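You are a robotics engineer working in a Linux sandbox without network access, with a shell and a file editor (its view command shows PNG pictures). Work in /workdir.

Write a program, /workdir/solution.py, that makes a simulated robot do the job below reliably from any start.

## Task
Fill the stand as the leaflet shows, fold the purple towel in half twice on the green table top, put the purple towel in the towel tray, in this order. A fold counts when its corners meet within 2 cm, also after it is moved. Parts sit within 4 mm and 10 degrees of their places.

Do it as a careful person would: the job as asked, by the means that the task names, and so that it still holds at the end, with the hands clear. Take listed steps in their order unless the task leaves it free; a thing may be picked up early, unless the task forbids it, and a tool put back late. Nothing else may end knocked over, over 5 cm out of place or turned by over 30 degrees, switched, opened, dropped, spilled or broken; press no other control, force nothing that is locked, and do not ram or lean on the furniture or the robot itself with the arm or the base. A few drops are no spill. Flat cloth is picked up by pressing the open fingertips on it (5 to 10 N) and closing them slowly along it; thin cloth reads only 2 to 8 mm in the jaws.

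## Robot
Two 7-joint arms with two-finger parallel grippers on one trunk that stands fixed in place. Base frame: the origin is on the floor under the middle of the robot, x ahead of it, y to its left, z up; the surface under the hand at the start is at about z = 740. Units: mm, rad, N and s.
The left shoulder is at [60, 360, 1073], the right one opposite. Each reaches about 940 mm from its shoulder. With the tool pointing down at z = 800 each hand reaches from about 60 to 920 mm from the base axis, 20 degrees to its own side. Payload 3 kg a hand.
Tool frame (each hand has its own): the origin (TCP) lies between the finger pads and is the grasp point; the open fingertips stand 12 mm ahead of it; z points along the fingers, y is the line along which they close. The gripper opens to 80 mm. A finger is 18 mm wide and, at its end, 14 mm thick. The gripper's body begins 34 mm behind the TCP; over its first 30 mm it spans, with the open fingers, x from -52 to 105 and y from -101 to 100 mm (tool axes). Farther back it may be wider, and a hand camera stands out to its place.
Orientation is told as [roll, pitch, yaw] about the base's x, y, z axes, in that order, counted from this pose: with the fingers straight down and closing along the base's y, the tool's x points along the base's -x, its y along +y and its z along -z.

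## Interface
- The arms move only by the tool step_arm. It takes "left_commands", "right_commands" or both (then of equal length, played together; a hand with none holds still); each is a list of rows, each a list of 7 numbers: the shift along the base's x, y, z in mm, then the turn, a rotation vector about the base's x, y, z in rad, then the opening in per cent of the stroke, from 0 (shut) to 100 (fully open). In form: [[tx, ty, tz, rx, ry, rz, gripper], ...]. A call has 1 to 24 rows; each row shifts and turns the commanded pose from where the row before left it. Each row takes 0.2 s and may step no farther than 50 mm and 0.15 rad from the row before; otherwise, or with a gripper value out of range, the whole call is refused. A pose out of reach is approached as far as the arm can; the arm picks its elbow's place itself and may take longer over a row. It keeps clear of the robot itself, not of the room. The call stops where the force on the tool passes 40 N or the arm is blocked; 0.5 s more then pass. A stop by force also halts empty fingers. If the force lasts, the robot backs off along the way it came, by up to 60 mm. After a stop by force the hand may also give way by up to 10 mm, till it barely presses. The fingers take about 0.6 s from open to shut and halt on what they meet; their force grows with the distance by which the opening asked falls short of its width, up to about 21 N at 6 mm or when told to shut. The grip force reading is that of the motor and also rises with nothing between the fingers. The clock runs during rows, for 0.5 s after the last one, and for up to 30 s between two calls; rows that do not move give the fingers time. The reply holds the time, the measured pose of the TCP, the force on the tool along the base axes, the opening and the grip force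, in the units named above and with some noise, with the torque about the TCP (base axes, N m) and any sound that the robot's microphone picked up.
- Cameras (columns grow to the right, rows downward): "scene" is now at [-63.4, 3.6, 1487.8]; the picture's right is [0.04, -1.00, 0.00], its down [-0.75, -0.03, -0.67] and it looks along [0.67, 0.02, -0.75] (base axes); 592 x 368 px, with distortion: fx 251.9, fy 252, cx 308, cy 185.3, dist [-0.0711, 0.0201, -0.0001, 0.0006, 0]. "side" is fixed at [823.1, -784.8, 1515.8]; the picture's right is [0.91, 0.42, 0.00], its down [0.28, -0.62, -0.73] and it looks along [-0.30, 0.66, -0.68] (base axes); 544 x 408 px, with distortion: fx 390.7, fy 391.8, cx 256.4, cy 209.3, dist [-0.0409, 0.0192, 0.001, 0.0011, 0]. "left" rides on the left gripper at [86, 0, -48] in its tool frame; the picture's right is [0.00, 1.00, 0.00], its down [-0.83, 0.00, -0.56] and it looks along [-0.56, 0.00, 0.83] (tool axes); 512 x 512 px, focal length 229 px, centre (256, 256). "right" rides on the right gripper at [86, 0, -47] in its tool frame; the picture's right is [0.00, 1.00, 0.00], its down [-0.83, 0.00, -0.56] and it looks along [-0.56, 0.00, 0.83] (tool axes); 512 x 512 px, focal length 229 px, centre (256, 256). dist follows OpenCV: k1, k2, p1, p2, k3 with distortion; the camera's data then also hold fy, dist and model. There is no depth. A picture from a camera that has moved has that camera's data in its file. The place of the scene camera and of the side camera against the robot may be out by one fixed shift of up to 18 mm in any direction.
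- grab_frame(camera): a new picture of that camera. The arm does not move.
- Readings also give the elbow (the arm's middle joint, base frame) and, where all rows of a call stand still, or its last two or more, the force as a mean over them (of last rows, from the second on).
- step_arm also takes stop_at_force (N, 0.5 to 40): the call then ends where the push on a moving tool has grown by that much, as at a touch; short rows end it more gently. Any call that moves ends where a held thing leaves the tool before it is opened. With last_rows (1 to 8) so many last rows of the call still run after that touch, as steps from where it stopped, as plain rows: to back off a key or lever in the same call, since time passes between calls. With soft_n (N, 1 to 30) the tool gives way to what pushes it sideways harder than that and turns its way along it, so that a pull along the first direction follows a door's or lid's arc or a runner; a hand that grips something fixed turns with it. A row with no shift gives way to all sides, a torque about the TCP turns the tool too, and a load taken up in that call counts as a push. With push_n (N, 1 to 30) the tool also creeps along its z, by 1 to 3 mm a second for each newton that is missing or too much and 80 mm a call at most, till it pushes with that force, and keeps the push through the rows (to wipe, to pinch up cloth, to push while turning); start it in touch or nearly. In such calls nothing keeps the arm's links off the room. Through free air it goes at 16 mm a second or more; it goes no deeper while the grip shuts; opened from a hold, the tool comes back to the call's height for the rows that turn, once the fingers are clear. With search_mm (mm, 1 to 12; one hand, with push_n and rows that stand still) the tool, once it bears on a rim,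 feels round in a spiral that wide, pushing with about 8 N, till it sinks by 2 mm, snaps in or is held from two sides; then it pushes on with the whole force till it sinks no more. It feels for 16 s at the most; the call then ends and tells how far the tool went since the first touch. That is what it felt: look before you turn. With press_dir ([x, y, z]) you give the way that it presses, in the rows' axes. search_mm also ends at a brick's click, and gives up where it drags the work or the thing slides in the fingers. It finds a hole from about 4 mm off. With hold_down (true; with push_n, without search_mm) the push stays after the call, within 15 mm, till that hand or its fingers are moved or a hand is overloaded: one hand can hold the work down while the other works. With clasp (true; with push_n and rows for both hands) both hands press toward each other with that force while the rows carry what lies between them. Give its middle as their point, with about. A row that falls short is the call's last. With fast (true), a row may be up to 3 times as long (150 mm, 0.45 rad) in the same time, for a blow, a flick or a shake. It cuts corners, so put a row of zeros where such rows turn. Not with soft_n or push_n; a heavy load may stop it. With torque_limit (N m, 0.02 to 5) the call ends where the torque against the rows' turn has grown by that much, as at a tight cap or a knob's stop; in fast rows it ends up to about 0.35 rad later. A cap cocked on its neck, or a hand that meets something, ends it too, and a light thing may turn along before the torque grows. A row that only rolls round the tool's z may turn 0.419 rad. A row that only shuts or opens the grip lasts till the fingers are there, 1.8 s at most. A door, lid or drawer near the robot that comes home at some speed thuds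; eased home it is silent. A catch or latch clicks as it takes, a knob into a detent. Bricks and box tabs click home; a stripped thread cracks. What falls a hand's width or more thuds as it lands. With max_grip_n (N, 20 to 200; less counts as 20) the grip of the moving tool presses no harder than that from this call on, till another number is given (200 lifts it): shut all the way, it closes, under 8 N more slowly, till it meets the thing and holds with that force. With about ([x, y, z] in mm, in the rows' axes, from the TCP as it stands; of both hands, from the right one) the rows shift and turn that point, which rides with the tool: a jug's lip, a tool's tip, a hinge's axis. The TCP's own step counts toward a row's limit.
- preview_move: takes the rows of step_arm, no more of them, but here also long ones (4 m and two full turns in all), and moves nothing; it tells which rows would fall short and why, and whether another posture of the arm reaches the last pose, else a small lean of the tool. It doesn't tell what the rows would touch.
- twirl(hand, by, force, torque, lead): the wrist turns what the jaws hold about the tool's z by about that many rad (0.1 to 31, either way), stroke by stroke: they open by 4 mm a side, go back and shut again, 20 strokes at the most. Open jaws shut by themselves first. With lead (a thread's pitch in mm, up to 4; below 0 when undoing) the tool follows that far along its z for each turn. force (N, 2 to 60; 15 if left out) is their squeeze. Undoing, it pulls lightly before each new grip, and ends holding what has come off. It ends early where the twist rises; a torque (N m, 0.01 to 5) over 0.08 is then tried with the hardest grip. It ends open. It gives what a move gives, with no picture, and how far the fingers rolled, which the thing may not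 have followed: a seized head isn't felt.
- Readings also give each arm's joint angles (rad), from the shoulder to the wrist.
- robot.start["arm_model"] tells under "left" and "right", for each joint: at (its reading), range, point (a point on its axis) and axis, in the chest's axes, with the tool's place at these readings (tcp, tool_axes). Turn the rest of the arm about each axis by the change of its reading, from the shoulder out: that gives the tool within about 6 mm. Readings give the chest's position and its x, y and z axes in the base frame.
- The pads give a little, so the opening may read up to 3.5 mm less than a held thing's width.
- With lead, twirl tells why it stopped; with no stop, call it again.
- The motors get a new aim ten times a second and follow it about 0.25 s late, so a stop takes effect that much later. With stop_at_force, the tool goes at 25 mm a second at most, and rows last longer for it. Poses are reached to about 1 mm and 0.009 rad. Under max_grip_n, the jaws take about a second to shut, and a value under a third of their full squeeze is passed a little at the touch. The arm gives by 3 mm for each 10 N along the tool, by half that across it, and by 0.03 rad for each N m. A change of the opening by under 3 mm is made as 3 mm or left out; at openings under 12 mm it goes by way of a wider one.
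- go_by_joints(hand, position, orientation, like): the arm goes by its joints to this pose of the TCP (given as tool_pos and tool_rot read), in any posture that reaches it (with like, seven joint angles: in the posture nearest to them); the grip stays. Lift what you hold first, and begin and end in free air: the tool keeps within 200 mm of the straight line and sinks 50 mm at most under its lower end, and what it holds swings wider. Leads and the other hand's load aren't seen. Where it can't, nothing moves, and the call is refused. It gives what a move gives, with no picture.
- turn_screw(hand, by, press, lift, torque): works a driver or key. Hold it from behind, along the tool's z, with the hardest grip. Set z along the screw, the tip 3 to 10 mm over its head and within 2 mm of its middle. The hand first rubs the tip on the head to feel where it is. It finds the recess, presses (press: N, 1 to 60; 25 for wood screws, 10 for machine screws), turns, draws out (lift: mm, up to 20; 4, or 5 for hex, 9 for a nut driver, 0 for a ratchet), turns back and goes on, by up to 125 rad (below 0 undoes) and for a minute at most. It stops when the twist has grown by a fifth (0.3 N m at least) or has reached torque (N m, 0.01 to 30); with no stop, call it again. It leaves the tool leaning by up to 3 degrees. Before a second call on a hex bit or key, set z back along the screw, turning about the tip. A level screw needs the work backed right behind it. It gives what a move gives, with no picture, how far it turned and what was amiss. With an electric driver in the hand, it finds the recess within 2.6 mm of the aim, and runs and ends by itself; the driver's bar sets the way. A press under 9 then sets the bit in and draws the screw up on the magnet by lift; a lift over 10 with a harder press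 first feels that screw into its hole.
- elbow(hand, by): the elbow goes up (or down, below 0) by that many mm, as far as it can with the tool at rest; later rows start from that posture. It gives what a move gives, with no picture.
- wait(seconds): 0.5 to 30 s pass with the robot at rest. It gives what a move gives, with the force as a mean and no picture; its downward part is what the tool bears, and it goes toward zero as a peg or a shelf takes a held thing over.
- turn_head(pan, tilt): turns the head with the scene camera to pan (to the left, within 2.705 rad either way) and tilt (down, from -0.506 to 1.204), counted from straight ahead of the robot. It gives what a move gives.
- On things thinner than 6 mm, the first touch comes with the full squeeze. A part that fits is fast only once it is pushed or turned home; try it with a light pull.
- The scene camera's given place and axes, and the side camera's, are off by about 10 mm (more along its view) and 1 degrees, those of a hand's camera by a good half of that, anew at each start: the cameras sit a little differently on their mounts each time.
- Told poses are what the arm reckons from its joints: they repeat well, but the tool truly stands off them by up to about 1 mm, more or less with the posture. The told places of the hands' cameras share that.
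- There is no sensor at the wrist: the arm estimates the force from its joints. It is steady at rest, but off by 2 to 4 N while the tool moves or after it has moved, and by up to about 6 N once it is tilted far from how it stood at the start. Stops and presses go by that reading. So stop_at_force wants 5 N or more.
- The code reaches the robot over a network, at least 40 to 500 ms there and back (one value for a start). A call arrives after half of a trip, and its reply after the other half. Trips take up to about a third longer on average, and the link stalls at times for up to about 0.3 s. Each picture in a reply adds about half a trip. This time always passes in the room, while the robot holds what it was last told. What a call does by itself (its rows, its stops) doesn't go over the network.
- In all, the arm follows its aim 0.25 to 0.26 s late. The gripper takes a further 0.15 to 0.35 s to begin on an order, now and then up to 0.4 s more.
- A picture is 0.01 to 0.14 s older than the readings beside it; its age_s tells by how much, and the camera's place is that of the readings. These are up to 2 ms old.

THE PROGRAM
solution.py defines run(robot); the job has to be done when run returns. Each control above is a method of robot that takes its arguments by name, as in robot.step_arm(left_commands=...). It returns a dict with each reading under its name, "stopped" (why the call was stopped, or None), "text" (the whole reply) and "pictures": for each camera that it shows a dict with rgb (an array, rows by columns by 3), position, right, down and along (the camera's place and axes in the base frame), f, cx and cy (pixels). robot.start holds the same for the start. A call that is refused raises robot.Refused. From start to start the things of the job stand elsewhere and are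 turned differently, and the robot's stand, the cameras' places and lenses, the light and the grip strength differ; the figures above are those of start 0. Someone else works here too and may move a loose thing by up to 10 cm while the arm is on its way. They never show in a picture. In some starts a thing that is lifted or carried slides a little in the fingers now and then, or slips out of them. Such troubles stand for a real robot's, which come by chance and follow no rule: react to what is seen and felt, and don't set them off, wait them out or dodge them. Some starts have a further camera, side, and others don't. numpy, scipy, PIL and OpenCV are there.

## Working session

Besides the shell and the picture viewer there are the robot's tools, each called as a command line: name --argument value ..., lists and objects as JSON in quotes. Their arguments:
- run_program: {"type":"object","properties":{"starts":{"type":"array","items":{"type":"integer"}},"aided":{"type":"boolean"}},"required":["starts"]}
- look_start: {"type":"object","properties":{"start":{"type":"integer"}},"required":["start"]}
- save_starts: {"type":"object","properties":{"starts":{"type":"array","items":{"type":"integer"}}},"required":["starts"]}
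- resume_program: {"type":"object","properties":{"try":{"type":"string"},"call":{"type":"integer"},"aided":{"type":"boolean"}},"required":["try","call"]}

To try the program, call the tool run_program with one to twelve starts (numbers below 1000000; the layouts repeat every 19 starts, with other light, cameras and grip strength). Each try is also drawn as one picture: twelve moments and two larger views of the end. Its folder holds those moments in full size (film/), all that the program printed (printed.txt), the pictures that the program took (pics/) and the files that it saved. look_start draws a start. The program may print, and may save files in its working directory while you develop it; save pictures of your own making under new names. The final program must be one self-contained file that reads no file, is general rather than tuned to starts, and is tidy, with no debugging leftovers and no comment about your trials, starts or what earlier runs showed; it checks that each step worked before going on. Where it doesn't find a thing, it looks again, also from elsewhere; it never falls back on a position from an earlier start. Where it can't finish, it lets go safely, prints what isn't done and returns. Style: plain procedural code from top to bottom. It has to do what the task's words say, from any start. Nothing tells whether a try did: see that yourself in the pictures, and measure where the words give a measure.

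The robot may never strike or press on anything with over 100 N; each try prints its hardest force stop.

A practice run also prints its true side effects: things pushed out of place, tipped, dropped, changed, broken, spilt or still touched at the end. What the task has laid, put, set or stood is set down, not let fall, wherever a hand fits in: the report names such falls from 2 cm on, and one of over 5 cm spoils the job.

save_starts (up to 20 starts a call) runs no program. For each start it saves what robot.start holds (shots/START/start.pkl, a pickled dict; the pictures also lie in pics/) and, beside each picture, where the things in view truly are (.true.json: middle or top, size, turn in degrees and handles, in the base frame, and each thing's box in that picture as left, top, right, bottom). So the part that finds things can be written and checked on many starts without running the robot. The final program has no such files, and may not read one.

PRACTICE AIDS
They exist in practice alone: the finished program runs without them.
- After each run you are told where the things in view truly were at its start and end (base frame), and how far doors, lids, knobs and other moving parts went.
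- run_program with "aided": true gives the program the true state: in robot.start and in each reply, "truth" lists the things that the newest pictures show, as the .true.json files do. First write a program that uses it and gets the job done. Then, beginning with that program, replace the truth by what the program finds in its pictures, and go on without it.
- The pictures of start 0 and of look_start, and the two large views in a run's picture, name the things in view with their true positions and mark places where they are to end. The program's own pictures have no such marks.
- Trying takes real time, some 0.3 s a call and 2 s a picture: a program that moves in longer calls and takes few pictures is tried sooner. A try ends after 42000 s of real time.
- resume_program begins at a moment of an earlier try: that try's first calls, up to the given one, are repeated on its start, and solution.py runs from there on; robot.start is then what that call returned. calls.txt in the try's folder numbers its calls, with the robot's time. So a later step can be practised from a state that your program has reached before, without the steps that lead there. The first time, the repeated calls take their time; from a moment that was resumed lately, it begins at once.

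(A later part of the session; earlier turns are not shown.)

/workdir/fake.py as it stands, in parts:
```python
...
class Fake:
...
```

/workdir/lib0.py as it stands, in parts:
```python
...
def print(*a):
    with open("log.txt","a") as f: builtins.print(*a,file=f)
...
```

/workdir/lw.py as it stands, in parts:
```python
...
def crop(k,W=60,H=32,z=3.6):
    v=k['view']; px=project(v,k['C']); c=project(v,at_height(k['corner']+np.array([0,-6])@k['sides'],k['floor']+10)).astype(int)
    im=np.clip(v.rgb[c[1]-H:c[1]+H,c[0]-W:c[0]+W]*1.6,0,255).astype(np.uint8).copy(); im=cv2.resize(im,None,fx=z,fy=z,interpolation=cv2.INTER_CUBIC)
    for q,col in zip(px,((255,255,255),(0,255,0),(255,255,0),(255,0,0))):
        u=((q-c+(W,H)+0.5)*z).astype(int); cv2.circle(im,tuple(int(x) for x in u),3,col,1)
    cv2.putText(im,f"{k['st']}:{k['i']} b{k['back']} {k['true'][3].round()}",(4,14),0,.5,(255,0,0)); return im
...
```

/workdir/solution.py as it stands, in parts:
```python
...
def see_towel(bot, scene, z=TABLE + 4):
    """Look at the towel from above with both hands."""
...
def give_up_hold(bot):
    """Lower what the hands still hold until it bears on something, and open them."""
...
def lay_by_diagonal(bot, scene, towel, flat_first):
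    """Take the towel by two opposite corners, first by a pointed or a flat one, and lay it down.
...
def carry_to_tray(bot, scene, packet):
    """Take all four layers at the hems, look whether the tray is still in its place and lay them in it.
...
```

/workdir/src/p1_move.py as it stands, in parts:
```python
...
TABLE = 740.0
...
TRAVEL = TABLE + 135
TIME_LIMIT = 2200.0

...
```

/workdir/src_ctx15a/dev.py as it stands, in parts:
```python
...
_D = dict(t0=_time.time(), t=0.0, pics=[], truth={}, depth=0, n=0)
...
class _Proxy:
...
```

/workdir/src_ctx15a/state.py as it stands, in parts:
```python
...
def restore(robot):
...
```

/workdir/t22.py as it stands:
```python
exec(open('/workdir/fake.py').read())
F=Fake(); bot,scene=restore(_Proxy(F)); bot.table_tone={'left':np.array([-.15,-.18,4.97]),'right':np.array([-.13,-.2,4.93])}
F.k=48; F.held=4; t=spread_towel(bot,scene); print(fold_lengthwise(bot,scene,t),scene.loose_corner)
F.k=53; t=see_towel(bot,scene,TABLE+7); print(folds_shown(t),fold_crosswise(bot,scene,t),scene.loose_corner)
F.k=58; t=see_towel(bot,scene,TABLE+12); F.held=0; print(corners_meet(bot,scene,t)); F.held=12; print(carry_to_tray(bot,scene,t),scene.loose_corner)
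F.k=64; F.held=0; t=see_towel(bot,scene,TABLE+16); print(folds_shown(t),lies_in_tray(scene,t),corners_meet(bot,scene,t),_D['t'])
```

```bash
cd /workdir && for s in 200 201 202 203 204 205 206 207 208 209 210 211; do tail -1 runs/050_start$s/log.txt | cut -c1-18; done | tr '\n' ' '; echo; grep -E "> lay_by|> fold_l" runs/050_start204/log.txt | cut -d' ' -f2 | tr '\n' ' '; nproc
```

```text
[319] 632/3416  mo [300] 619/3152  mo [800] 1928/11957   [561] 1217/7660  m [942] 2108/12338   [279] 530/2746  mo [756] 1560/8468  m [395] 944/4909  mo [272] 556/3074  mo [356] 755/3935  mo [458] 952/5140  mo [250] 486/2477  mo 
198/515 274/1152 312/1426 350/1692 388/2007 439/2410 538/2924 617/3363 664/3572 696/3704 732/3854 783/4084 815/4236 852/4495 889/4759 991/5251 1087/5948 1124/6271 1159/6517 1265/7062 1368/7839 1406/8106 1579/8954 1680/9726 1745/10145 1808/10596 1875/11035 1912/11288 1949/11519 2
```

```bash
cd /workdir && ./build.sh src/dev.py && timeout 500 python3 t22.py 2>&1 | tail -20
```

```text
1947 solution.py
True [ 0.91 -0.42]
1 False [ 0.91 -0.42]
False
True [ 0.91 -0.42]
2 True False 97.40000000000084
```

```bash
cd /workdir && grep -E "look_from|pic|felt|top_tip" /tmp/999_start50/log.txt | tail -12 | cut -c1-150; cat src_ctx15a/p[0-9]*.py src/dev.py > solution.py && timeout 500 python3 t22.py 2>&1 | tail -6; ./build.sh; python3 - <<'E'
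import ast,builtins
src=open('/workdir/solution.py').read(); t=ast.parse(src)
defs={n.name for n in t.body if isinstance(n,(ast.FunctionDef,ast.ClassDef))}
consts=set()
for n in t.body:
    if isinstance(n,ast.Assign):
        for x in ast.walk(n.targets[0]):
            if isinstance(x,ast.Name): consts.add(x.id)
imps={a.asname or a.name for n in t.body if isinstance(n,(ast.Import,ast.ImportFrom)) for a in n.names}
loads={x.id for x in ast.walk(t) if isinstance(x,ast.Name) and isinstance(x.ctx,ast.Load)}
stores={x.id for x in ast.walk(t) if isinstance(x,ast.Name) and isinstance(x.ctx,ast.Store)}|{a.arg for x in ast.walk(t) if isinstance(x,ast.arguments) for a in x.args+([x.vararg] if x.vararg else [])+([x.kwarg] if x.kwarg else [])}|{x.name for x in ast.walk(t) if isinstance(x,(ast.FunctionDef,ast.ExceptHandler))}
print('unused',(defs|consts|imps)-loads); print('undefined',loads-defs-consts-imps-stores-set(dir(builtins)))
E
```

```text
[3] 2/0    pic 1 right
[15] 44/5  pic 2 left
[16] 44/5  pic 3 right
[18] 45/5  pic 4 left
[19] 45/5  pic 5 right
[30] 60/5  pic 6 right
[32] 61/5  pic 7 right
[42] 79/5  pic 8 left
[43] 79/5  pic 9 right
[54] 94/5  pic 10 right
[56] 95/6  pic 11 right
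[58] 97/6  pic 12 right
True [ 0.91 -0.42]
1 False [ 0.91 -0.42]
False
True [0.61 0.79]
2 True False 111.20000000000104
1847 solution.py
unused set()
undefined set()
```

```bash
cd /workdir && sed -i 's/^TIME_LIMIT = 2200.0/TIME_LIMIT = 2500.0/' src/p1_move.py && ./build.sh src/dev.py && cat > t24.py <<'E'
exec(open('/workdir/fake.py').read())
F=Fake(); F.go_by_joints=lambda **k:(_ for _ in ()).throw(F.Refused('no')); bot,scene=restore(_Proxy(F)); bot.table_tone={'left':np.array([-.15,-.18,4.97]),'right':np.array([-.13,-.2,4.93])}
F.k=48; F.held=4; t=see_towel(bot,scene)
for ff in (False,True): lay_by_diagonal(bot,scene,t,flat_first=ff); give_up_hold(bot); print('diag ok',_D['t'])
F.r['left_joint angles']=[2.0]+list(F.r['left_joint angles'][1:]); bot.reply=F.r; t=see_towel(bot,scene); print('see ok')
F.k=58; t=see_towel(bot,scene,TABLE+12); scene.loose_corner=np.array([.61,.79]); F.held=12
for _ in range(2): print(carry_to_tray(bot,scene,t),scene.thin_grip,scene.loose_corner); give_up_hold(bot)
E
timeout 500 python3 t24.py 2>&1 | tail; grep REFUSED /tmp/999_start50/log.txt; ./build.sh; cp solution.py solution_v1.py; tail -32 solution.py
```

```text
1947 solution.py
diag ok 95.80000000000082
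diag ok 190.39999999999773
see ok
True True [0.61 0.79]
True False [ 0.63 -0.77]
[93] 192/2  REFUSED go_by_joints no
[98] 199/2  REFUSED go_by_joints no
1847 solution.py
        elif folds == 2 and lies_in_tray(scene, towel):
            if not neat:
                raise Unfinished("the towel lies in the tray, but its corners are too far apart")
            return
    raise Unfinished("the towel does not lie folded in the tray")


# ---------------------------------------------------------------- the job

def begin(robot):
    bot = SimpleNamespace(robot=robot, reply=robot.start, opening={hand: STROKE for hand in HANDS},
                          table_tone={}, mount_error={hand: np.zeros(6) for hand in HANDS})
    scene = SimpleNamespace(table=None, stand=STAND, tray=TRAY, leaflet=LEAFLET, parts=leaflet_parts(),
                            used_spots=np.zeros((0, 2)), towel=np.zeros((0, 3)), loose_corner=np.zeros(2),
                            flipper=None, thin_grip=False)
    for part in scene.parts:
        part.place, part.stance, part.seated, part.lift = None, part.stances[0], False, 0.0
    return bot, scene


def run(robot):
    bot, scene = begin(robot)
    steps = [(look_round, "finding the things"), (fill_stand, "filling the stand"),
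             (fold_and_stow, "folding the towel and putting it in the tray"), (fill_stand, "a last look at the stand")]
    try:
        while steps:
            steps[0][0](bot, scene)
            steps.pop(0)
    except (Unfinished, robot.Refused) as trouble:
        print(f"Stopped: {trouble}. Not done: {'; '.join(name for _, name in steps)}.")
        give_up_hold(bot)
    park(bot, HANDS)
```

run_program --starts '[224,225,226,227,228,229,230,231,232,233]'

```text
start 224: the program ran to its end; ended at 627 s after 313 calls; force stops 0; side effects: none; picture: runs/053_start224/film.png
truly, at the start (base frame, mm): guest stand middle [602.0, 351.0, 751.0], turned -101.0 degrees; guest beaker middle [634.0, 189.0, 778.0], turned 41.0 degrees; small shampoo bottle middle [612.0, -38.0, 778.0], turned -111.0 degrees; small bath foam bottle middle [431.0, 120.0, 778.0], turned 130.0 degrees; small lotion bottle middle [634.0, 33.0, 778.0], turned -171.0 degrees; guest soap middle [491.0, 204.0, 751.0], turned 105.0 degrees; purple towel middle [592.0, -145.0, 762.0], its own corners [[489.0, -209.0, 743.0], [591.0, -234.0, 766.0], [743.0, -191.0, 743.0], [532.0, -211.0, 798.0]], 25% lying open; green table top top [665.0, -150.0, 740.0], turned -90.0 degrees; towel tray top [613.0, -576.0, 744.0], turned -72.0 degrees; guest stand leaflet middle [838.0, 179.0, 873.0], turned -94.0 degrees; towel tray middle [613.0, -576.0, 752.0], turned -72.0 degrees
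truly, at the end (base frame, mm): guest stand middle [606.0, 352.0, 751.0], turned -102.0 degrees; guest beaker middle [669.0, 339.0, 784.0], turned 59.0 degrees; small shampoo bottle middle [609.0, 395.0, 784.0], turned -78.0 degrees; small bath foam bottle middle [600.0, 354.0, 784.0], turned -123.0 degrees; small lotion bottle middle [591.0, 311.0, 784.0], turned 140.0 degrees; guest soap middle [544.0, 364.0, 757.0], turned 79.0 degrees; purple towel middle [632.0, -577.0, 755.0], its own corners [[752.0, -597.0, 747.0], [761.0, -596.0, 754.0], [760.0, -598.0, 760.0], [749.0, -599.0, 766.0]], 27% lying open; green table top top [665.0, -150.0, 740.0], turned -90.0 degrees; towel tray top [613.0, -576.0, 744.0], turned -72.0 degrees; towel tray middle [613.0, -576.0, 752.0], turned -72.0 degrees

start 225: the program ran to its end; ended at 516 s after 284 calls; force stops 0; side effects: none; picture: runs/053_start225/film.png
truly, at the start (base frame, mm): guest stand middle [574.0, 473.0, 751.0], turned 146.0 degrees; guest beaker middle [628.0, 104.0, 778.0], turned 12.0 degrees; small shampoo bottle middle [607.0, 198.0, 778.0], turned 25.0 degrees; small bath foam bottle middle [383.0, 168.0, 778.0], turned 1.0 degrees; small lotion bottle middle [388.0, 444.0, 778.0], turned -44.0 degrees; guest soap middle [415.0, 284.0, 751.0], turned 54.0 degrees; purple towel middle [497.0, -61.0, 762.0], its own corners [[399.0, -107.0, 743.0], [506.0, -156.0, 762.0], [653.0, -125.0, 743.0], [432.0, -110.0, 802.0]], 27% lying open; green table top top [665.0, -50.0, 740.0], turned -90.0 degrees; towel tray top [613.0, -491.0, 744.0], turned -94.0 degrees; towel tray middle [613.0, -491.0, 752.0], turned -94.0 degrees; guest stand leaflet middle [847.0, 249.0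, 873.0], turned -85.0 degrees
truly, at the end (base frame, mm): guest stand middle [574.0, 473.0, 751.0], turned 146.0 degrees; guest beaker middle [538.0, 421.0, 784.0], turned 53.0 degrees; small shampoo bottle middle [613.0, 454.0, 784.0], turned 87.0 degrees; small bath foam bottle middle [577.0, 478.0, 784.0], turned -3.0 degrees; small lotion bottle middle [542.0, 501.0, 784.0], turned -60.0 degrees; guest soap middle [610.0, 528.0, 757.0], turned -34.0 degrees; purple towel middle [625.0, -505.0, 756.0], its own corners [[729.0, -566.0, 747.0], [745.0, -565.0, 753.0], [739.0, -564.0, 759.0], [736.0, -551.0, 766.0]], 27% lying open; green table top top [665.0, -50.0, 740.0], turned -90.0 degrees; towel tray top [613.0, -491.0, 744.0], turned -94.0 degrees; towel tray middle [613.0, -491.0, 752.0], turned -94.0 degrees

start 226: the program ran to its end; ended at 700 s after 347 calls; force stops 0; side effects: none; picture: runs/053_start226/film.png
truly, at the start (base frame, mm): guest stand middle [606.0, 298.0, 751.0], turned -165.0 degrees; guest beaker middle [657.0, 11.0, 778.0], turned -55.0 degrees; small shampoo bottle middle [365.0, 174.0, 778.0], turned -34.0 degrees; small bath foam bottle middle [366.0, -25.0, 778.0], turned -20.0 degrees; small lotion bottle middle [532.0, 61.0, 778.0], turned -33.0 degrees; guest soap middle [444.0, 282.0, 751.0], turned 116.0 degrees; purple towel middle [577.0, -92.0, 761.0], its own corners [[462.0, -123.0, 743.0], [548.0, -165.0, 747.0], [721.0, -181.0, 743.0], [494.0, -120.0, 806.0]], 25% lying open; green table top top [665.0, -100.0, 740.0], turned -90.0 degrees; towel tray top [544.0, -424.0, 744.0], turned -99.0 degrees; towel tray middle [544.0, -424.0, 752.0], turned -99.0 degrees; guest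 stand leaflet middle [859.0, 264.0, 873.0], turned -86.0 degrees
truly, at the end (base frame, mm): guest stand middle [606.0, 298.0, 751.0], turned -165.0 degrees; guest beaker middle [622.0, 236.0, 784.0], turned -40.0 degrees; small shampoo bottle middle [645.0, 315.0, 784.0], turned -36.0 degrees; small bath foam bottle middle [604.0, 305.0, 784.0], turned 50.0 degrees; small lotion bottle middle [562.0, 294.0, 784.0], turned 39.0 degrees; guest soap middle [589.0, 362.0, 757.0], turned 15.0 degrees; purple towel middle [540.0, -406.0, 755.0], its own corners [[419.0, -354.0, 759.0], [433.0, -354.0, 765.0], [433.0, -354.0, 747.0], [422.0, -347.0, 751.0]], 27% lying open; green table top top [665.0, -100.0, 740.0], turned -90.0 degrees; towel tray top [544.0, -424.0, 744.0], turned -99.0 degrees; towel tray middle [544.0, -424.0, 752.0], turned -99.0 degrees

start 227: the program ran to its end; ended at 544 s after 255 calls; force stops 0; side effects: none; picture: runs/053_start227/film.png
truly, at the start (base frame, mm): guest stand middle [626.0, 273.0, 751.0], turned -102.0 degrees; guest beaker middle [671.0, 82.0, 778.0], turned 99.0 degrees; small shampoo bottle middle [416.0, 327.0, 778.0], turned 62.0 degrees; small bath foam bottle middle [473.0, 289.0, 778.0], turned -102.0 degrees; small lotion bottle middle [761.0, 415.0, 778.0], turned -51.0 degrees; guest soap middle [433.0, -36.0, 751.0], turned -146.0 degrees; purple towel middle [557.0, -100.0, 760.0], its own corners [[440.0, -125.0, 743.0], [525.0, -172.0, 747.0], [704.0, -191.0, 743.0], [471.0, -142.0, 788.0]], 26% lying open; green table top top [715.0, -100.0, 740.0], turned -90.0 degrees; towel tray top [698.0, -479.0, 744.0], turned -104.0 degrees; guest stand leaflet middle [907.0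, 183.0, 873.0], turned -94.0 degrees
truly, at the end (base frame, mm): guest stand middle [626.0, 273.0, 751.0], turned -102.0 degrees; guest beaker middle [688.0, 261.0, 784.0], turned 111.0 degrees; small shampoo bottle middle [628.0, 317.0, 784.0], turned 90.0 degrees; small bath foam bottle middle [621.0, 274.0, 784.0], turned -106.0 degrees; small lotion bottle middle [611.0, 233.0, 784.0], turned -128.0 degrees; guest soap middle [563.0, 285.0, 757.0], turned -101.0 degrees; purple towel middle [709.0, -487.0, 755.0], its own corners [[796.0, -565.0, 747.0], [808.0, -573.0, 752.0], [804.0, -578.0, 758.0], [796.0, -569.0, 765.0]], 27% lying open; green table top top [715.0, -100.0, 740.0], turned -90.0 degrees; towel tray top [698.0, -479.0, 744.0], turned -104.0 degrees

start 228: the program ran to its end; ended at 526 s after 274 calls; force stops 0; side effects: none; picture: runs/053_start228/film.png
truly, at the start (base frame, mm): guest stand middle [621.0, 357.0, 751.0], turned -34.0 degrees; guest beaker middle [516.0, 108.0, 778.0], turned -171.0 degrees; small shampoo bottle middle [479.0, 258.0, 778.0], turned 31.0 degrees; small bath foam bottle middle [402.0, 232.0, 778.0], turned 41.0 degrees; small lotion bottle middle [478.0, 12.0, 778.0], turned -44.0 degrees; guest soap middle [617.0, 87.0, 751.0], turned 84.0 degrees; purple towel middle [623.0, -148.0, 761.0], its own corners [[509.0, -176.0, 743.0], [607.0, -242.0, 752.0], [782.0, -231.0, 743.0], [541.0, -181.0, 800.0]], 27% lying open; green table top top [715.0, -100.0, 740.0], turned -90.0 degrees; towel tray top [656.0, -424.0, 744.0], turned -77.0 degrees; guest stand leaflet middle [883.0, 141.0, 873.0], turned -81.0 degrees; towel tray middle [656.0, -424.0, 752.0], turned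 -77.0 degrees
truly, at the end (base frame, mm): guest stand middle [621.0, 357.0, 751.0], turned -34.0 degrees; guest beaker middle [656.0, 412.0, 784.0], turned -129.0 degrees; small shampoo bottle middle [582.0, 375.0, 784.0], turned 48.0 degrees; small bath foam bottle middle [619.0, 352.0, 784.0], turned 32.0 degrees; small lotion bottle middle [655.0, 328.0, 784.0], turned -11.0 degrees; guest soap middle [587.0, 302.0, 757.0], turned 146.0 degrees; purple towel middle [665.0, -433.0, 755.0], its own corners [[784.0, -456.0, 747.0], [798.0, -453.0, 751.0], [793.0, -449.0, 759.0], [785.0, -446.0, 765.0]], 27% lying open; green table top top [715.0, -100.0, 740.0], turned -90.0 degrees; towel tray top [656.0, -424.0, 744.0], turned -77.0 degrees

start 229: the program ran to its end; ended at 536 s after 283 calls; force stops 0; side effects: none; picture: runs/053_start229/film.png
truly, at the start (base frame, mm): guest stand middle [527.0, 441.0, 751.0], turned -114.0 degrees; guest beaker middle [437.0, 192.0, 778.0], turned 94.0 degrees; small shampoo bottle middle [330.0, 216.0, 778.0], turned 102.0 degrees; small bath foam bottle middle [260.0, 142.0, 778.0], turned -73.0 degrees; small lotion bottle middle [553.0, 171.0, 778.0], turned 123.0 degrees; guest soap middle [258.0, 316.0, 751.0], turned -96.0 degrees; purple towel middle [488.0, -20.0, 760.0], its own corners [[371.0, -45.0, 743.0], [452.0, -91.0, 747.0], [630.0, -122.0, 743.0], [400.0, -33.0, 804.0]], 27% lying open; green table top top [565.0, 0.0, 740.0], turned -90.0 degrees; towel tray top [429.0, -271.0, 744.0], turned -113.0 degrees; towel tray middle [429.0, -271.0, 752.0], turned -113.0 degrees; guest stand leaflet middle [805.0, 355.0, 873.0], turned -85.0 degrees
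truly, at the end (base frame, mm): guest stand middle [527.0, 442.0, 751.0], turned -114.0 degrees; guest beaker middle [585.0, 417.0, 784.0], turned 115.0 degrees; small shampoo bottle middle [539.0, 484.0, 784.0], turned 157.0 degrees; small bath foam bottle middle [522.0, 444.0, 784.0], turned 109.0 degrees; small lotion bottle middle [504.0, 406.0, 784.0], turned 89.0 degrees; guest soap middle [467.0, 468.0, 757.0], turned -114.0 degrees; purple towel middle [427.0, -264.0, 756.0], its own corners [[345.0, -170.0, 747.0], [340.0, -164.0, 755.0], [338.0, -167.0, 760.0], [355.0, -173.0, 765.0]], 27% lying open; green table top top [565.0, 0.0, 740.0], turned -90.0 degrees; towel tray top [429.0, -271.0, 744.0], turned -113.0 degrees; towel tray middle [429.0, -271.0, 752.0], turned -113.0 degrees

start 230: the program ran to its end; ended at 610 s after 295 calls; force stops 0; side effects: none; picture: runs/053_start230/film.png
truly, at the start (base frame, mm): guest stand middle [627.0, 390.0, 751.0], turned 35.0 degrees; guest beaker middle [691.0, 15.0, 778.0], turned -153.0 degrees; small shampoo bottle middle [539.0, 35.0, 778.0], turned -157.0 degrees; small bath foam bottle middle [491.0, 101.0, 778.0], turned -105.0 degrees; small lotion bottle middle [565.0, 182.0, 778.0], turned -109.0 degrees; guest soap middle [444.0, 198.0, 751.0], turned 31.0 degrees; purple towel middle [632.0, -106.0, 763.0], its own corners [[521.0, -160.0, 743.0], [632.0, -199.0, 767.0], [789.0, -146.0, 743.0], [570.0, -166.0, 793.0]], 26% lying open; green table top top [715.0, -100.0, 740.0], turned -90.0 degrees; towel tray top [603.0, -534.0, 744.0], turned -117.0 degrees; towel tray middle [603.0, -534.0, 752.0], turned -117.0 degrees; guest stand leaflet middle [912.0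, 212.0, 873.0], turned -97.0 degrees
truly, at the end (base frame, mm): guest stand middle [626.0, 392.0, 751.0], turned 35.0 degrees; guest beaker middle [590.0, 443.0, 784.0], turned -117.0 degrees; small shampoo bottle middle [596.0, 361.0, 784.0], turned -122.0 degrees; small bath foam bottle middle [631.0, 386.0, 784.0], turned -129.0 degrees; small lotion bottle middle [666.0, 411.0, 784.0], turned -28.0 degrees; guest soap middle [663.0, 341.0, 757.0], turned 35.0 degrees; purple towel middle [604.0, -551.0, 756.0], its own corners [[681.0, -644.0, 747.0], [696.0, -648.0, 754.0], [690.0, -647.0, 760.0], [692.0, -635.0, 765.0]], 27% lying open; green table top top [715.0, -100.0, 740.0], turned -90.0 degrees; towel tray top [603.0, -534.0, 744.0], turned -117.0 degrees; towel tray middle [603.0, -534.0, 752.0], turned -117.0 degrees

start 231: the program ran to its end; ended at 621 s after 313 calls; force stops 0; side effects: none; picture: runs/053_start231/film.png
truly, at the start (base frame, mm): guest stand middle [636.0, 405.0, 751.0], turned -123.0 degrees; guest beaker middle [588.0, 121.0, 778.0], turned 5.0 degrees; small shampoo bottle middle [541.0, 246.0, 778.0], turned 103.0 degrees; small bath foam bottle middle [394.0, 401.0, 778.0], turned 163.0 degrees; small lotion bottle middle [632.0, 255.0, 778.0], turned 24.0 degrees; guest soap middle [364.0, 218.0, 751.0], turned 47.0 degrees; purple towel middle [483.0, -21.0, 760.0], its own corners [[375.0, -73.0, 743.0], [466.0, -100.0, 746.0], [644.0, -97.0, 743.0], [399.0, -55.0, 803.0]], 29% lying open; green table top top [665.0, 0.0, 740.0], turned -90.0 degrees; towel tray top [562.0, -380.0, 744.0], turned -84.0 degrees; towel tray middle [562.0, -380.0, 752.0], turned -84.0 degrees
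truly, at the end (base frame, mm): guest stand middle [636.0, 405.0, 751.0], turned -123.0 degrees; guest beaker middle [690.0, 372.0, 784.0], turned 31.0 degrees; small shampoo bottle middle [654.0, 445.0, 784.0], turned 115.0 degrees; small bath foam bottle middle [630.0, 408.0, 784.0], turned -142.0 degrees; small lotion bottle middle [608.0, 372.0, 784.0], turned -102.0 degrees; guest soap middle [580.0, 441.0, 757.0], turned 58.0 degrees; purple towel middle [559.0, -396.0, 755.0], its own corners [[455.0, -450.0, 769.0], [440.0, -444.0, 756.0], [438.0, -450.0, 749.0], [449.0, -453.0, 747.0]], 27% lying open; green table top top [665.0, 0.0, 740.0], turned -90.0 degrees; towel tray top [562.0, -380.0, 744.0], turned -84.0 degrees; towel tray middle [562.0, -380.0, 752.0], turned -84.0 degrees

start 232: the program ran to its end; ended at 603 s after 279 calls; force stops 0; side effects: none; picture: runs/053_start232/film.png
truly, at the start (base frame, mm): guest stand middle [578.0, 378.0, 751.0], turned -13.0 degrees; guest beaker middle [391.0, 271.0, 778.0], turned 52.0 degrees; small shampoo bottle middle [376.0, 72.0, 778.0], turned 101.0 degrees; small bath foam bottle middle [383.0, 347.0, 778.0], turned -101.0 degrees; small lotion bottle middle [444.0, 75.0, 778.0], turned 68.0 degrees; guest soap middle [648.0, 208.0, 751.0], turned -84.0 degrees; purple towel middle [554.0, -137.0, 761.0], its own corners [[435.0, -151.0, 743.0], [514.0, -206.0, 749.0], [685.0, -244.0, 743.0], [466.0, -152.0, 802.0]], 26% lying open; green table top top [665.0, -100.0, 740.0], turned -90.0 degrees; towel tray top [618.0, -536.0, 744.0], turned -106.0 degrees; guest stand leaflet middle [878.0, 249.0, 873.0], turned -94.0 degrees; towel tray middle [618.0, -536.0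, 752.0], turned -106.0 degrees
truly, at the end (base frame, mm): guest stand middle [578.0, 378.0, 751.0], turned -13.0 degrees; guest beaker middle [590.0, 441.0, 784.0], turned 77.0 degrees; small shampoo bottle middle [534.0, 382.0, 784.0], turned 147.0 degrees; small bath foam bottle middle [575.0, 373.0, 784.0], turned -112.0 degrees; small lotion bottle middle [618.0, 362.0, 784.0], turned 129.0 degrees; guest soap middle [563.0, 315.0, 757.0], turned 167.0 degrees; purple towel middle [617.0, -554.0, 755.0], its own corners [[717.0, -623.0, 747.0], [728.0, -626.0, 755.0], [728.0, -620.0, 760.0], [720.0, -616.0, 765.0]], 26% lying open; green table top top [665.0, -100.0, 740.0], turned -90.0 degrees; towel tray top [618.0, -536.0, 744.0], turned -106.0 degrees; towel tray middle [618.0, -536.0, 752.0], turned -106.0 degrees

start 233: the program ran to its end; ended at 71 s after 35 calls; force stops 0; side effects: none; picture: runs/053_start233/film.png
truly, at the start (base frame, mm): guest stand middle [643.0, 361.0, 751.0], turned -130.0 degrees; guest beaker middle [573.0, 32.0, 778.0], turned -73.0 degrees; small shampoo bottle middle [551.0, 128.0, 778.0], turned -109.0 degrees; small bath foam bottle middle [614.0, 216.0, 778.0], turned 81.0 degrees; small lotion bottle middle [667.0, 65.0, 778.0], turned -18.0 degrees; guest soap middle [759.0, 23.0, 751.0], turned -76.0 degrees; purple towel middle [608.0, -73.0, 761.0], its own corners [[505.0, -95.0, 743.0], [595.0, -151.0, 747.0], [764.0, -139.0, 743.0], [532.0, -111.0, 805.0]], 25% lying open; green table top top [765.0, -100.0, 740.0], turned -90.0 degrees; towel tray top [668.0, -394.0, 744.0], turned -63.0 degrees; guest stand leaflet middle [944.0, 233.0, 873.0], turned -95.0 degrees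; towel tray middle [668.0, -394.0, 752.0], turned -63.0 degrees
truly, at the end (base frame, mm): guest stand middle [643.0, 361.0, 751.0], turned -130.0 degrees; guest beaker middle [573.0, 32.0, 778.0], turned -73.0 degrees; small shampoo bottle middle [551.0, 128.0, 778.0], turned -109.0 degrees; small bath foam bottle middle [614.0, 216.0, 778.0], turned 81.0 degrees; small lotion bottle middle [667.0, 65.0, 778.0], turned -18.0 degrees; guest soap middle [759.0, 23.0, 751.0], turned -76.0 degrees; purple towel middle [608.0, -73.0, 761.0], its own corners [[505.0, -95.0, 743.0], [595.0, -151.0, 747.0], [764.0, -139.0, 743.0], [532.0, -111.0, 805.0]], 25% lying open; green table top top [765.0, -100.0, 740.0], turned -90.0 degrees; towel tray top [668.0, -394.0, 744.0], turned -63.0 degrees
Stopped: the beaker is out of reach. Not done: filling the stand; folding the towel and putting it in the tray; a last look at the stand.
```

```bash
cd /workdir && cmp solution.py solution_v1.py && echo same && ls runs/053_start233 runs/053_start233/pics | head -60 && cat runs/053_start233/calls.txt | tail -22
```

```text
same
runs/053_start233:
calls.txt
film
film.png
pics
printed.txt
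solution.py

runs/053_start233/pics:
000_left.json
000_left.png
000_right.json
000_right.png
000_scene.json
000_scene.png
000_side.json
000_side.png
002_left.json
002_left.png
003_right.json
003_right.png
006_left.json
006_left.png
007_right.json
007_right.png
011_left.json
011_left.png
012_right.json
012_right.png
014_left.json
014_left.png
016_right.json
016_right.png
018_left.json
018_left.png
019_right.json
019_right.png
022_left.json
022_left.png
023_right.json
023_right.png
025_left.json
025_left.png
026_right.json
026_right.png
029_left.json
029_left.png
030_right.json
030_right.png
036_left.json
036_left.png
039_left.json
039_left.png
043_left.json
043_left.png
14 28.0 s step_arm
15 28.2 s grab_frame
16 28.6 s grab_frame
17 31.8 s step_arm
18 32.1 s grab_frame
19 32.6 s grab_frame
20 35.8 s step_arm
21 36.0 s grab_frame
22 36.5 s grab_frame
23 39.6 s step_arm
24 39.9 s grab_frame
25 40.3 s grab_frame
26 46.2 s step_arm
27 51.8 s step_arm
28 55.2 s step_arm
29 55.5 s grab_frame
30 56.8 s step_arm
31 57.1 s grab_frame
32 63.0 s step_arm
33 66.3 s step_arm
34 66.6 s grab_frame
35 71.0 s step_arm
```

View /workdir/runs/053_start233/film.png

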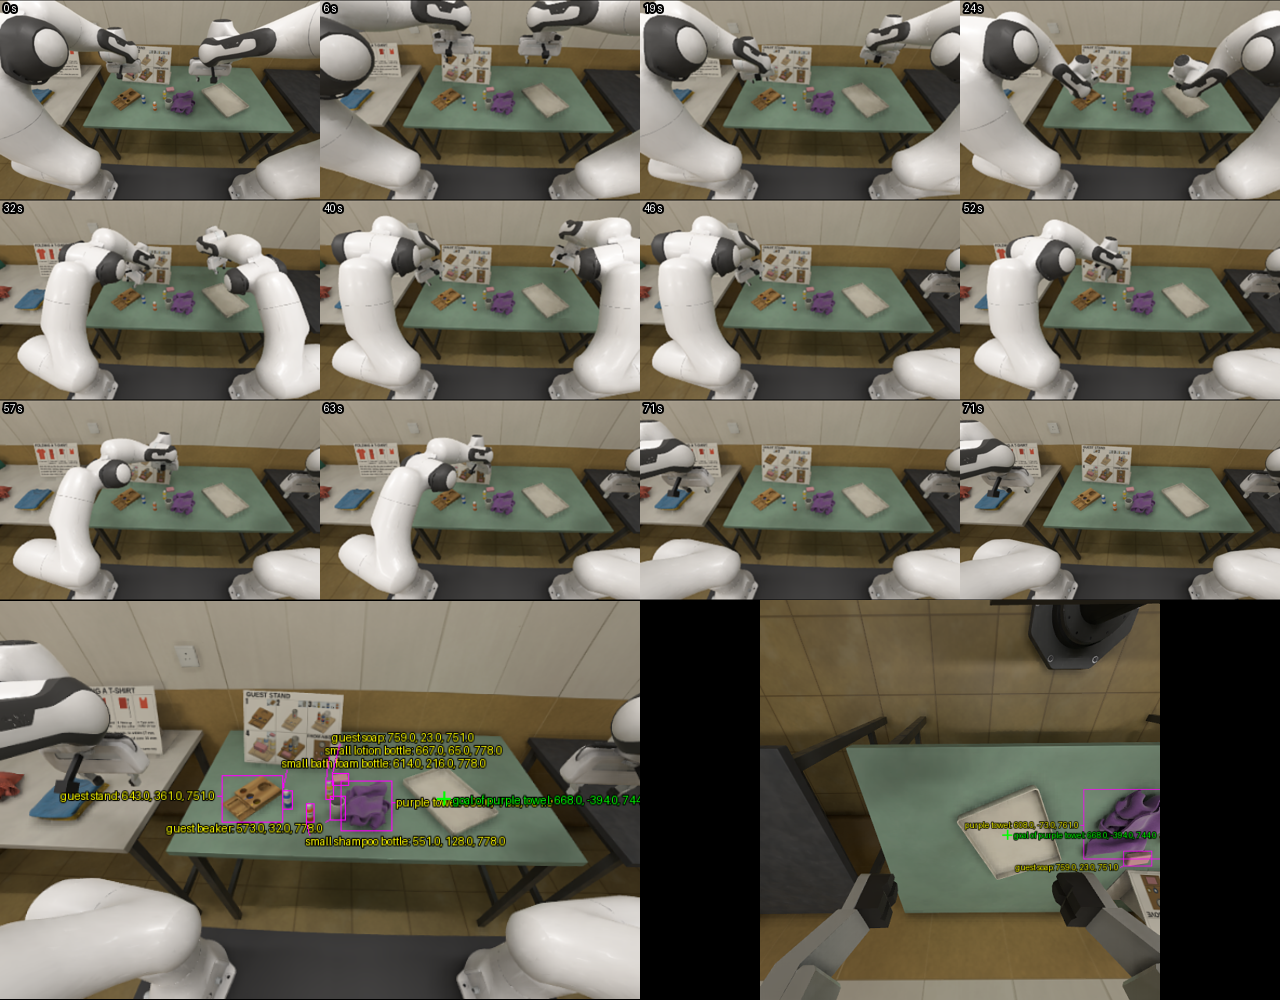

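```bash
cd /workdir && cat > meas.py <<'E'
import numpy as np
from scipy.spatial.distance import pdist
def turned(p,a): c,s=np.cos(a),np.sin(a); return np.array([c*p[0]-s*p[1],s*p[0]+c*p[1]])
SEATS=[(0,63.5),(-43,-6.5),(0,-6.5),(43,-6.5),(0,-65.3)]
def meas(n,stand,parts,soapyaw,C,tray,mid):
    a=np.radians(stand[2]); e=[round(float(np.linalg.norm(np.array(p)-stand[:2]-turned(s,a))),1) for p,s in zip(parts,SEATS)]
    C=np.array(C,float); loc=np.array([turned(c[:2]-tray[:2],-np.radians(tray[2])) for c in C])
    print(n,'parts',e,'soap turn',(soapyaw-stand[2]+90)%180-90,'corners',round(pdist(C[:,:2]).max(),1),'in tray frame',np.abs(loc).max(0).round(),'middle',turned(np.array(mid)-tray[:2],-np.radians(tray[2])).round())
if __name__=='__main__':
  A=np.array
  meas(224,A([606,352,-102]),[(669,339),(609,395),(600,354),(591,311),(544,364)],79,[[752,-597],[761,-596],[760,-598],[749,-599]],A([613,-576,-72]),(632,-577))
  meas(225,A([574,473,146]),[(538,421),(613,454),(577,478),(542,501),(610,528)],-34,[[729,-566],[745,-565],[739,-564],[736,-551]],A([613,-491,-94]),(625,-505))
  meas(226,A([606,298,-165]),[(622,236),(645,315),(604,305),(562,294),(589,362)],15,[[419,-354],[433,-354],[433,-354],[422,-347]],A([544,-424,-99]),(540,-406))
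  meas(227,A([626,273,-102]),[(688,261),(628,317),(621,274),(611,233),(563,285)],-101,[[796,-565],[808,-573],[804,-578],[796,-569]],A([698,-479,-104]),(709,-487))
  meas(228,A([621,357,-34]),[(656,412),(582,375),(619,352),(655,328),(587,302)],146,[[784,-456],[798,-453],[793,-449],[785,-446]],A([656,-424,-77]),(665,-433))
  meas(229,A([527,442,-114]),[(585,417),(539,484),(522,444),(504,406),(467,468)],-114,[[345,-170],[340,-164],[338,-167],[355,-173]],A([429,-271,-113]),(427,-264))
  meas(230,A([626,392,35]),[(590,443),(596,361),(631,386),(666,411),(663,341)],35,[[681,-644],[696,-648],[690,-647],[692,-635]],A([603,-534,-117]),(604,-551))
  meas(231,A([636,405,-123]),[(690,372),(654,445),(630,408),(608,372),(580,441)],58,[[455,-450],[440,-444],[438,-450],[449,-453]],A([562,-380,-84]),(559,-396))
  meas(232,A([578,378,-13]),[(590,441),(534,382),(575,373),(618,362),(563,315)],167,[[717,-623],[728,-626],[728,-620],[720,-616]],A([618,-536,-106]),(617,-554))
E
python3 meas.py; for s in 224 225 226 227 228 229 230 231 232; do echo -n "$s printed: "; cat runs/053_start$s/printed.txt; echo; done; ls -l --time-style=full-iso runs/053_start*/calls.txt | awk '{print $7,$9}'; python3 - <<'E'
from PIL import Image
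ims=[Image.open(f'/workdir/runs/053_start233/pics/{n}_left.png').convert('RGB') for n in ('036','039','043')]
o=Image.new('RGB',(512*3,512))
for i,m in enumerate(ims): o.paste(m,(512*i,0))
o.save('/workdir/v/a.png')
ims=[Image.open(f'/workdir/runs/053_start{s}/film.png').convert('RGB').crop((0,660,640,900)) for s in range(224,233)]
o=Image.new('RGB',(640*3,240*3))
for i,m in enumerate(ims): o.paste(m,(640*(i%3),240*(i//3)))
o.save('/workdir/v/b.png')
E
ls runs/053_start224/film; cat runs/053_start233/pics/043_left.json
```

```text
224 parts [0.9, 0.6, 0.7, 0.4, 2.4] soap turn 1 corners 12.4 in tray frame [ 66. 135.] middle [ 7. 18.]
225 parts [0.8, 0.4, 0.7, 1.4, 1.0] soap turn 0 corners 16.6 in tray frame [ 67. 137.] middle [13. 13.]
226 parts [0.8, 0.9, 0.8, 1.2, 0.9] soap turn 0 corners 14.0 in tray frame [ 57. 134.] middle [-17.  -7.]
227 parts [1.2, 0.8, 1.4, 0.8, 1.8] soap turn 1 corners 15.3 in tray frame [ 70. 129.] middle [ 5. 13.]
228 parts [2.4, 0.7, 1.7, 2.0, 2.7] soap turn 0 corners 14.8 in tray frame [ 60. 132.] middle [11.  7.]
229 parts [0.8, 0.5, 1.1, 0.8, 0.7] soap turn 0 corners 18.0 in tray frame [ 64. 124.] middle [-6. -5.]
230 parts [1.1, 1.8, 1.4, 1.1, 2.5] soap turn 0 corners 15.5 in tray frame [ 63. 135.] middle [15.  9.]
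231 parts [1.8, 0.4, 0.8, 1.0, 1.3] soap turn 1 corners 17.0 in tray frame [ 61. 131.] middle [16. -5.]
232 parts [2.5, 0.9, 2.0, 0.4, 0.7] soap turn 0 corners 12.8 in tray frame [ 56. 131.] middle [18.  4.]
224 printed: 
225 printed: 
226 printed: 
227 printed: 
228 printed: 
229 printed: 
230 printed: 
231 printed: 
232 printed: 
00:00:00.000000000 runs/053_start224/calls.txt
00:00:00.000000000 runs/053_start225/calls.txt
00:00:00.000000000 runs/053_start226/calls.txt
00:00:00.000000000 runs/053_start227/calls.txt
00:00:00.000000000 runs/053_start228/calls.txt
00:00:00.000000000 runs/053_start229/calls.txt
00:00:00.000000000 runs/053_start230/calls.txt
00:00:00.000000000 runs/053_start231/calls.txt
00:00:00.000000000 runs/053_start232/calls.txt
00:00:00.000000000 runs/053_start233/calls.txt
00_0s.png
01_32s.png
02_61s.png
03_90s.png
04_116s.png
05_149s.png
06_186s.png
07_246s.png
08_308s.png
09_412s.png
10_512s.png
11_627s.png
{"position": [735.1, 68.8, 900.0], "right": [-0.761, 0.6487, -0.0025], "down": [0.5359, 0.6308, 0.5611], "along": [0.3657, 0.4257, -0.8277], "f": 228.9, "cx": 256.0, "cy": 256.0, "age_s": 0.048}
```

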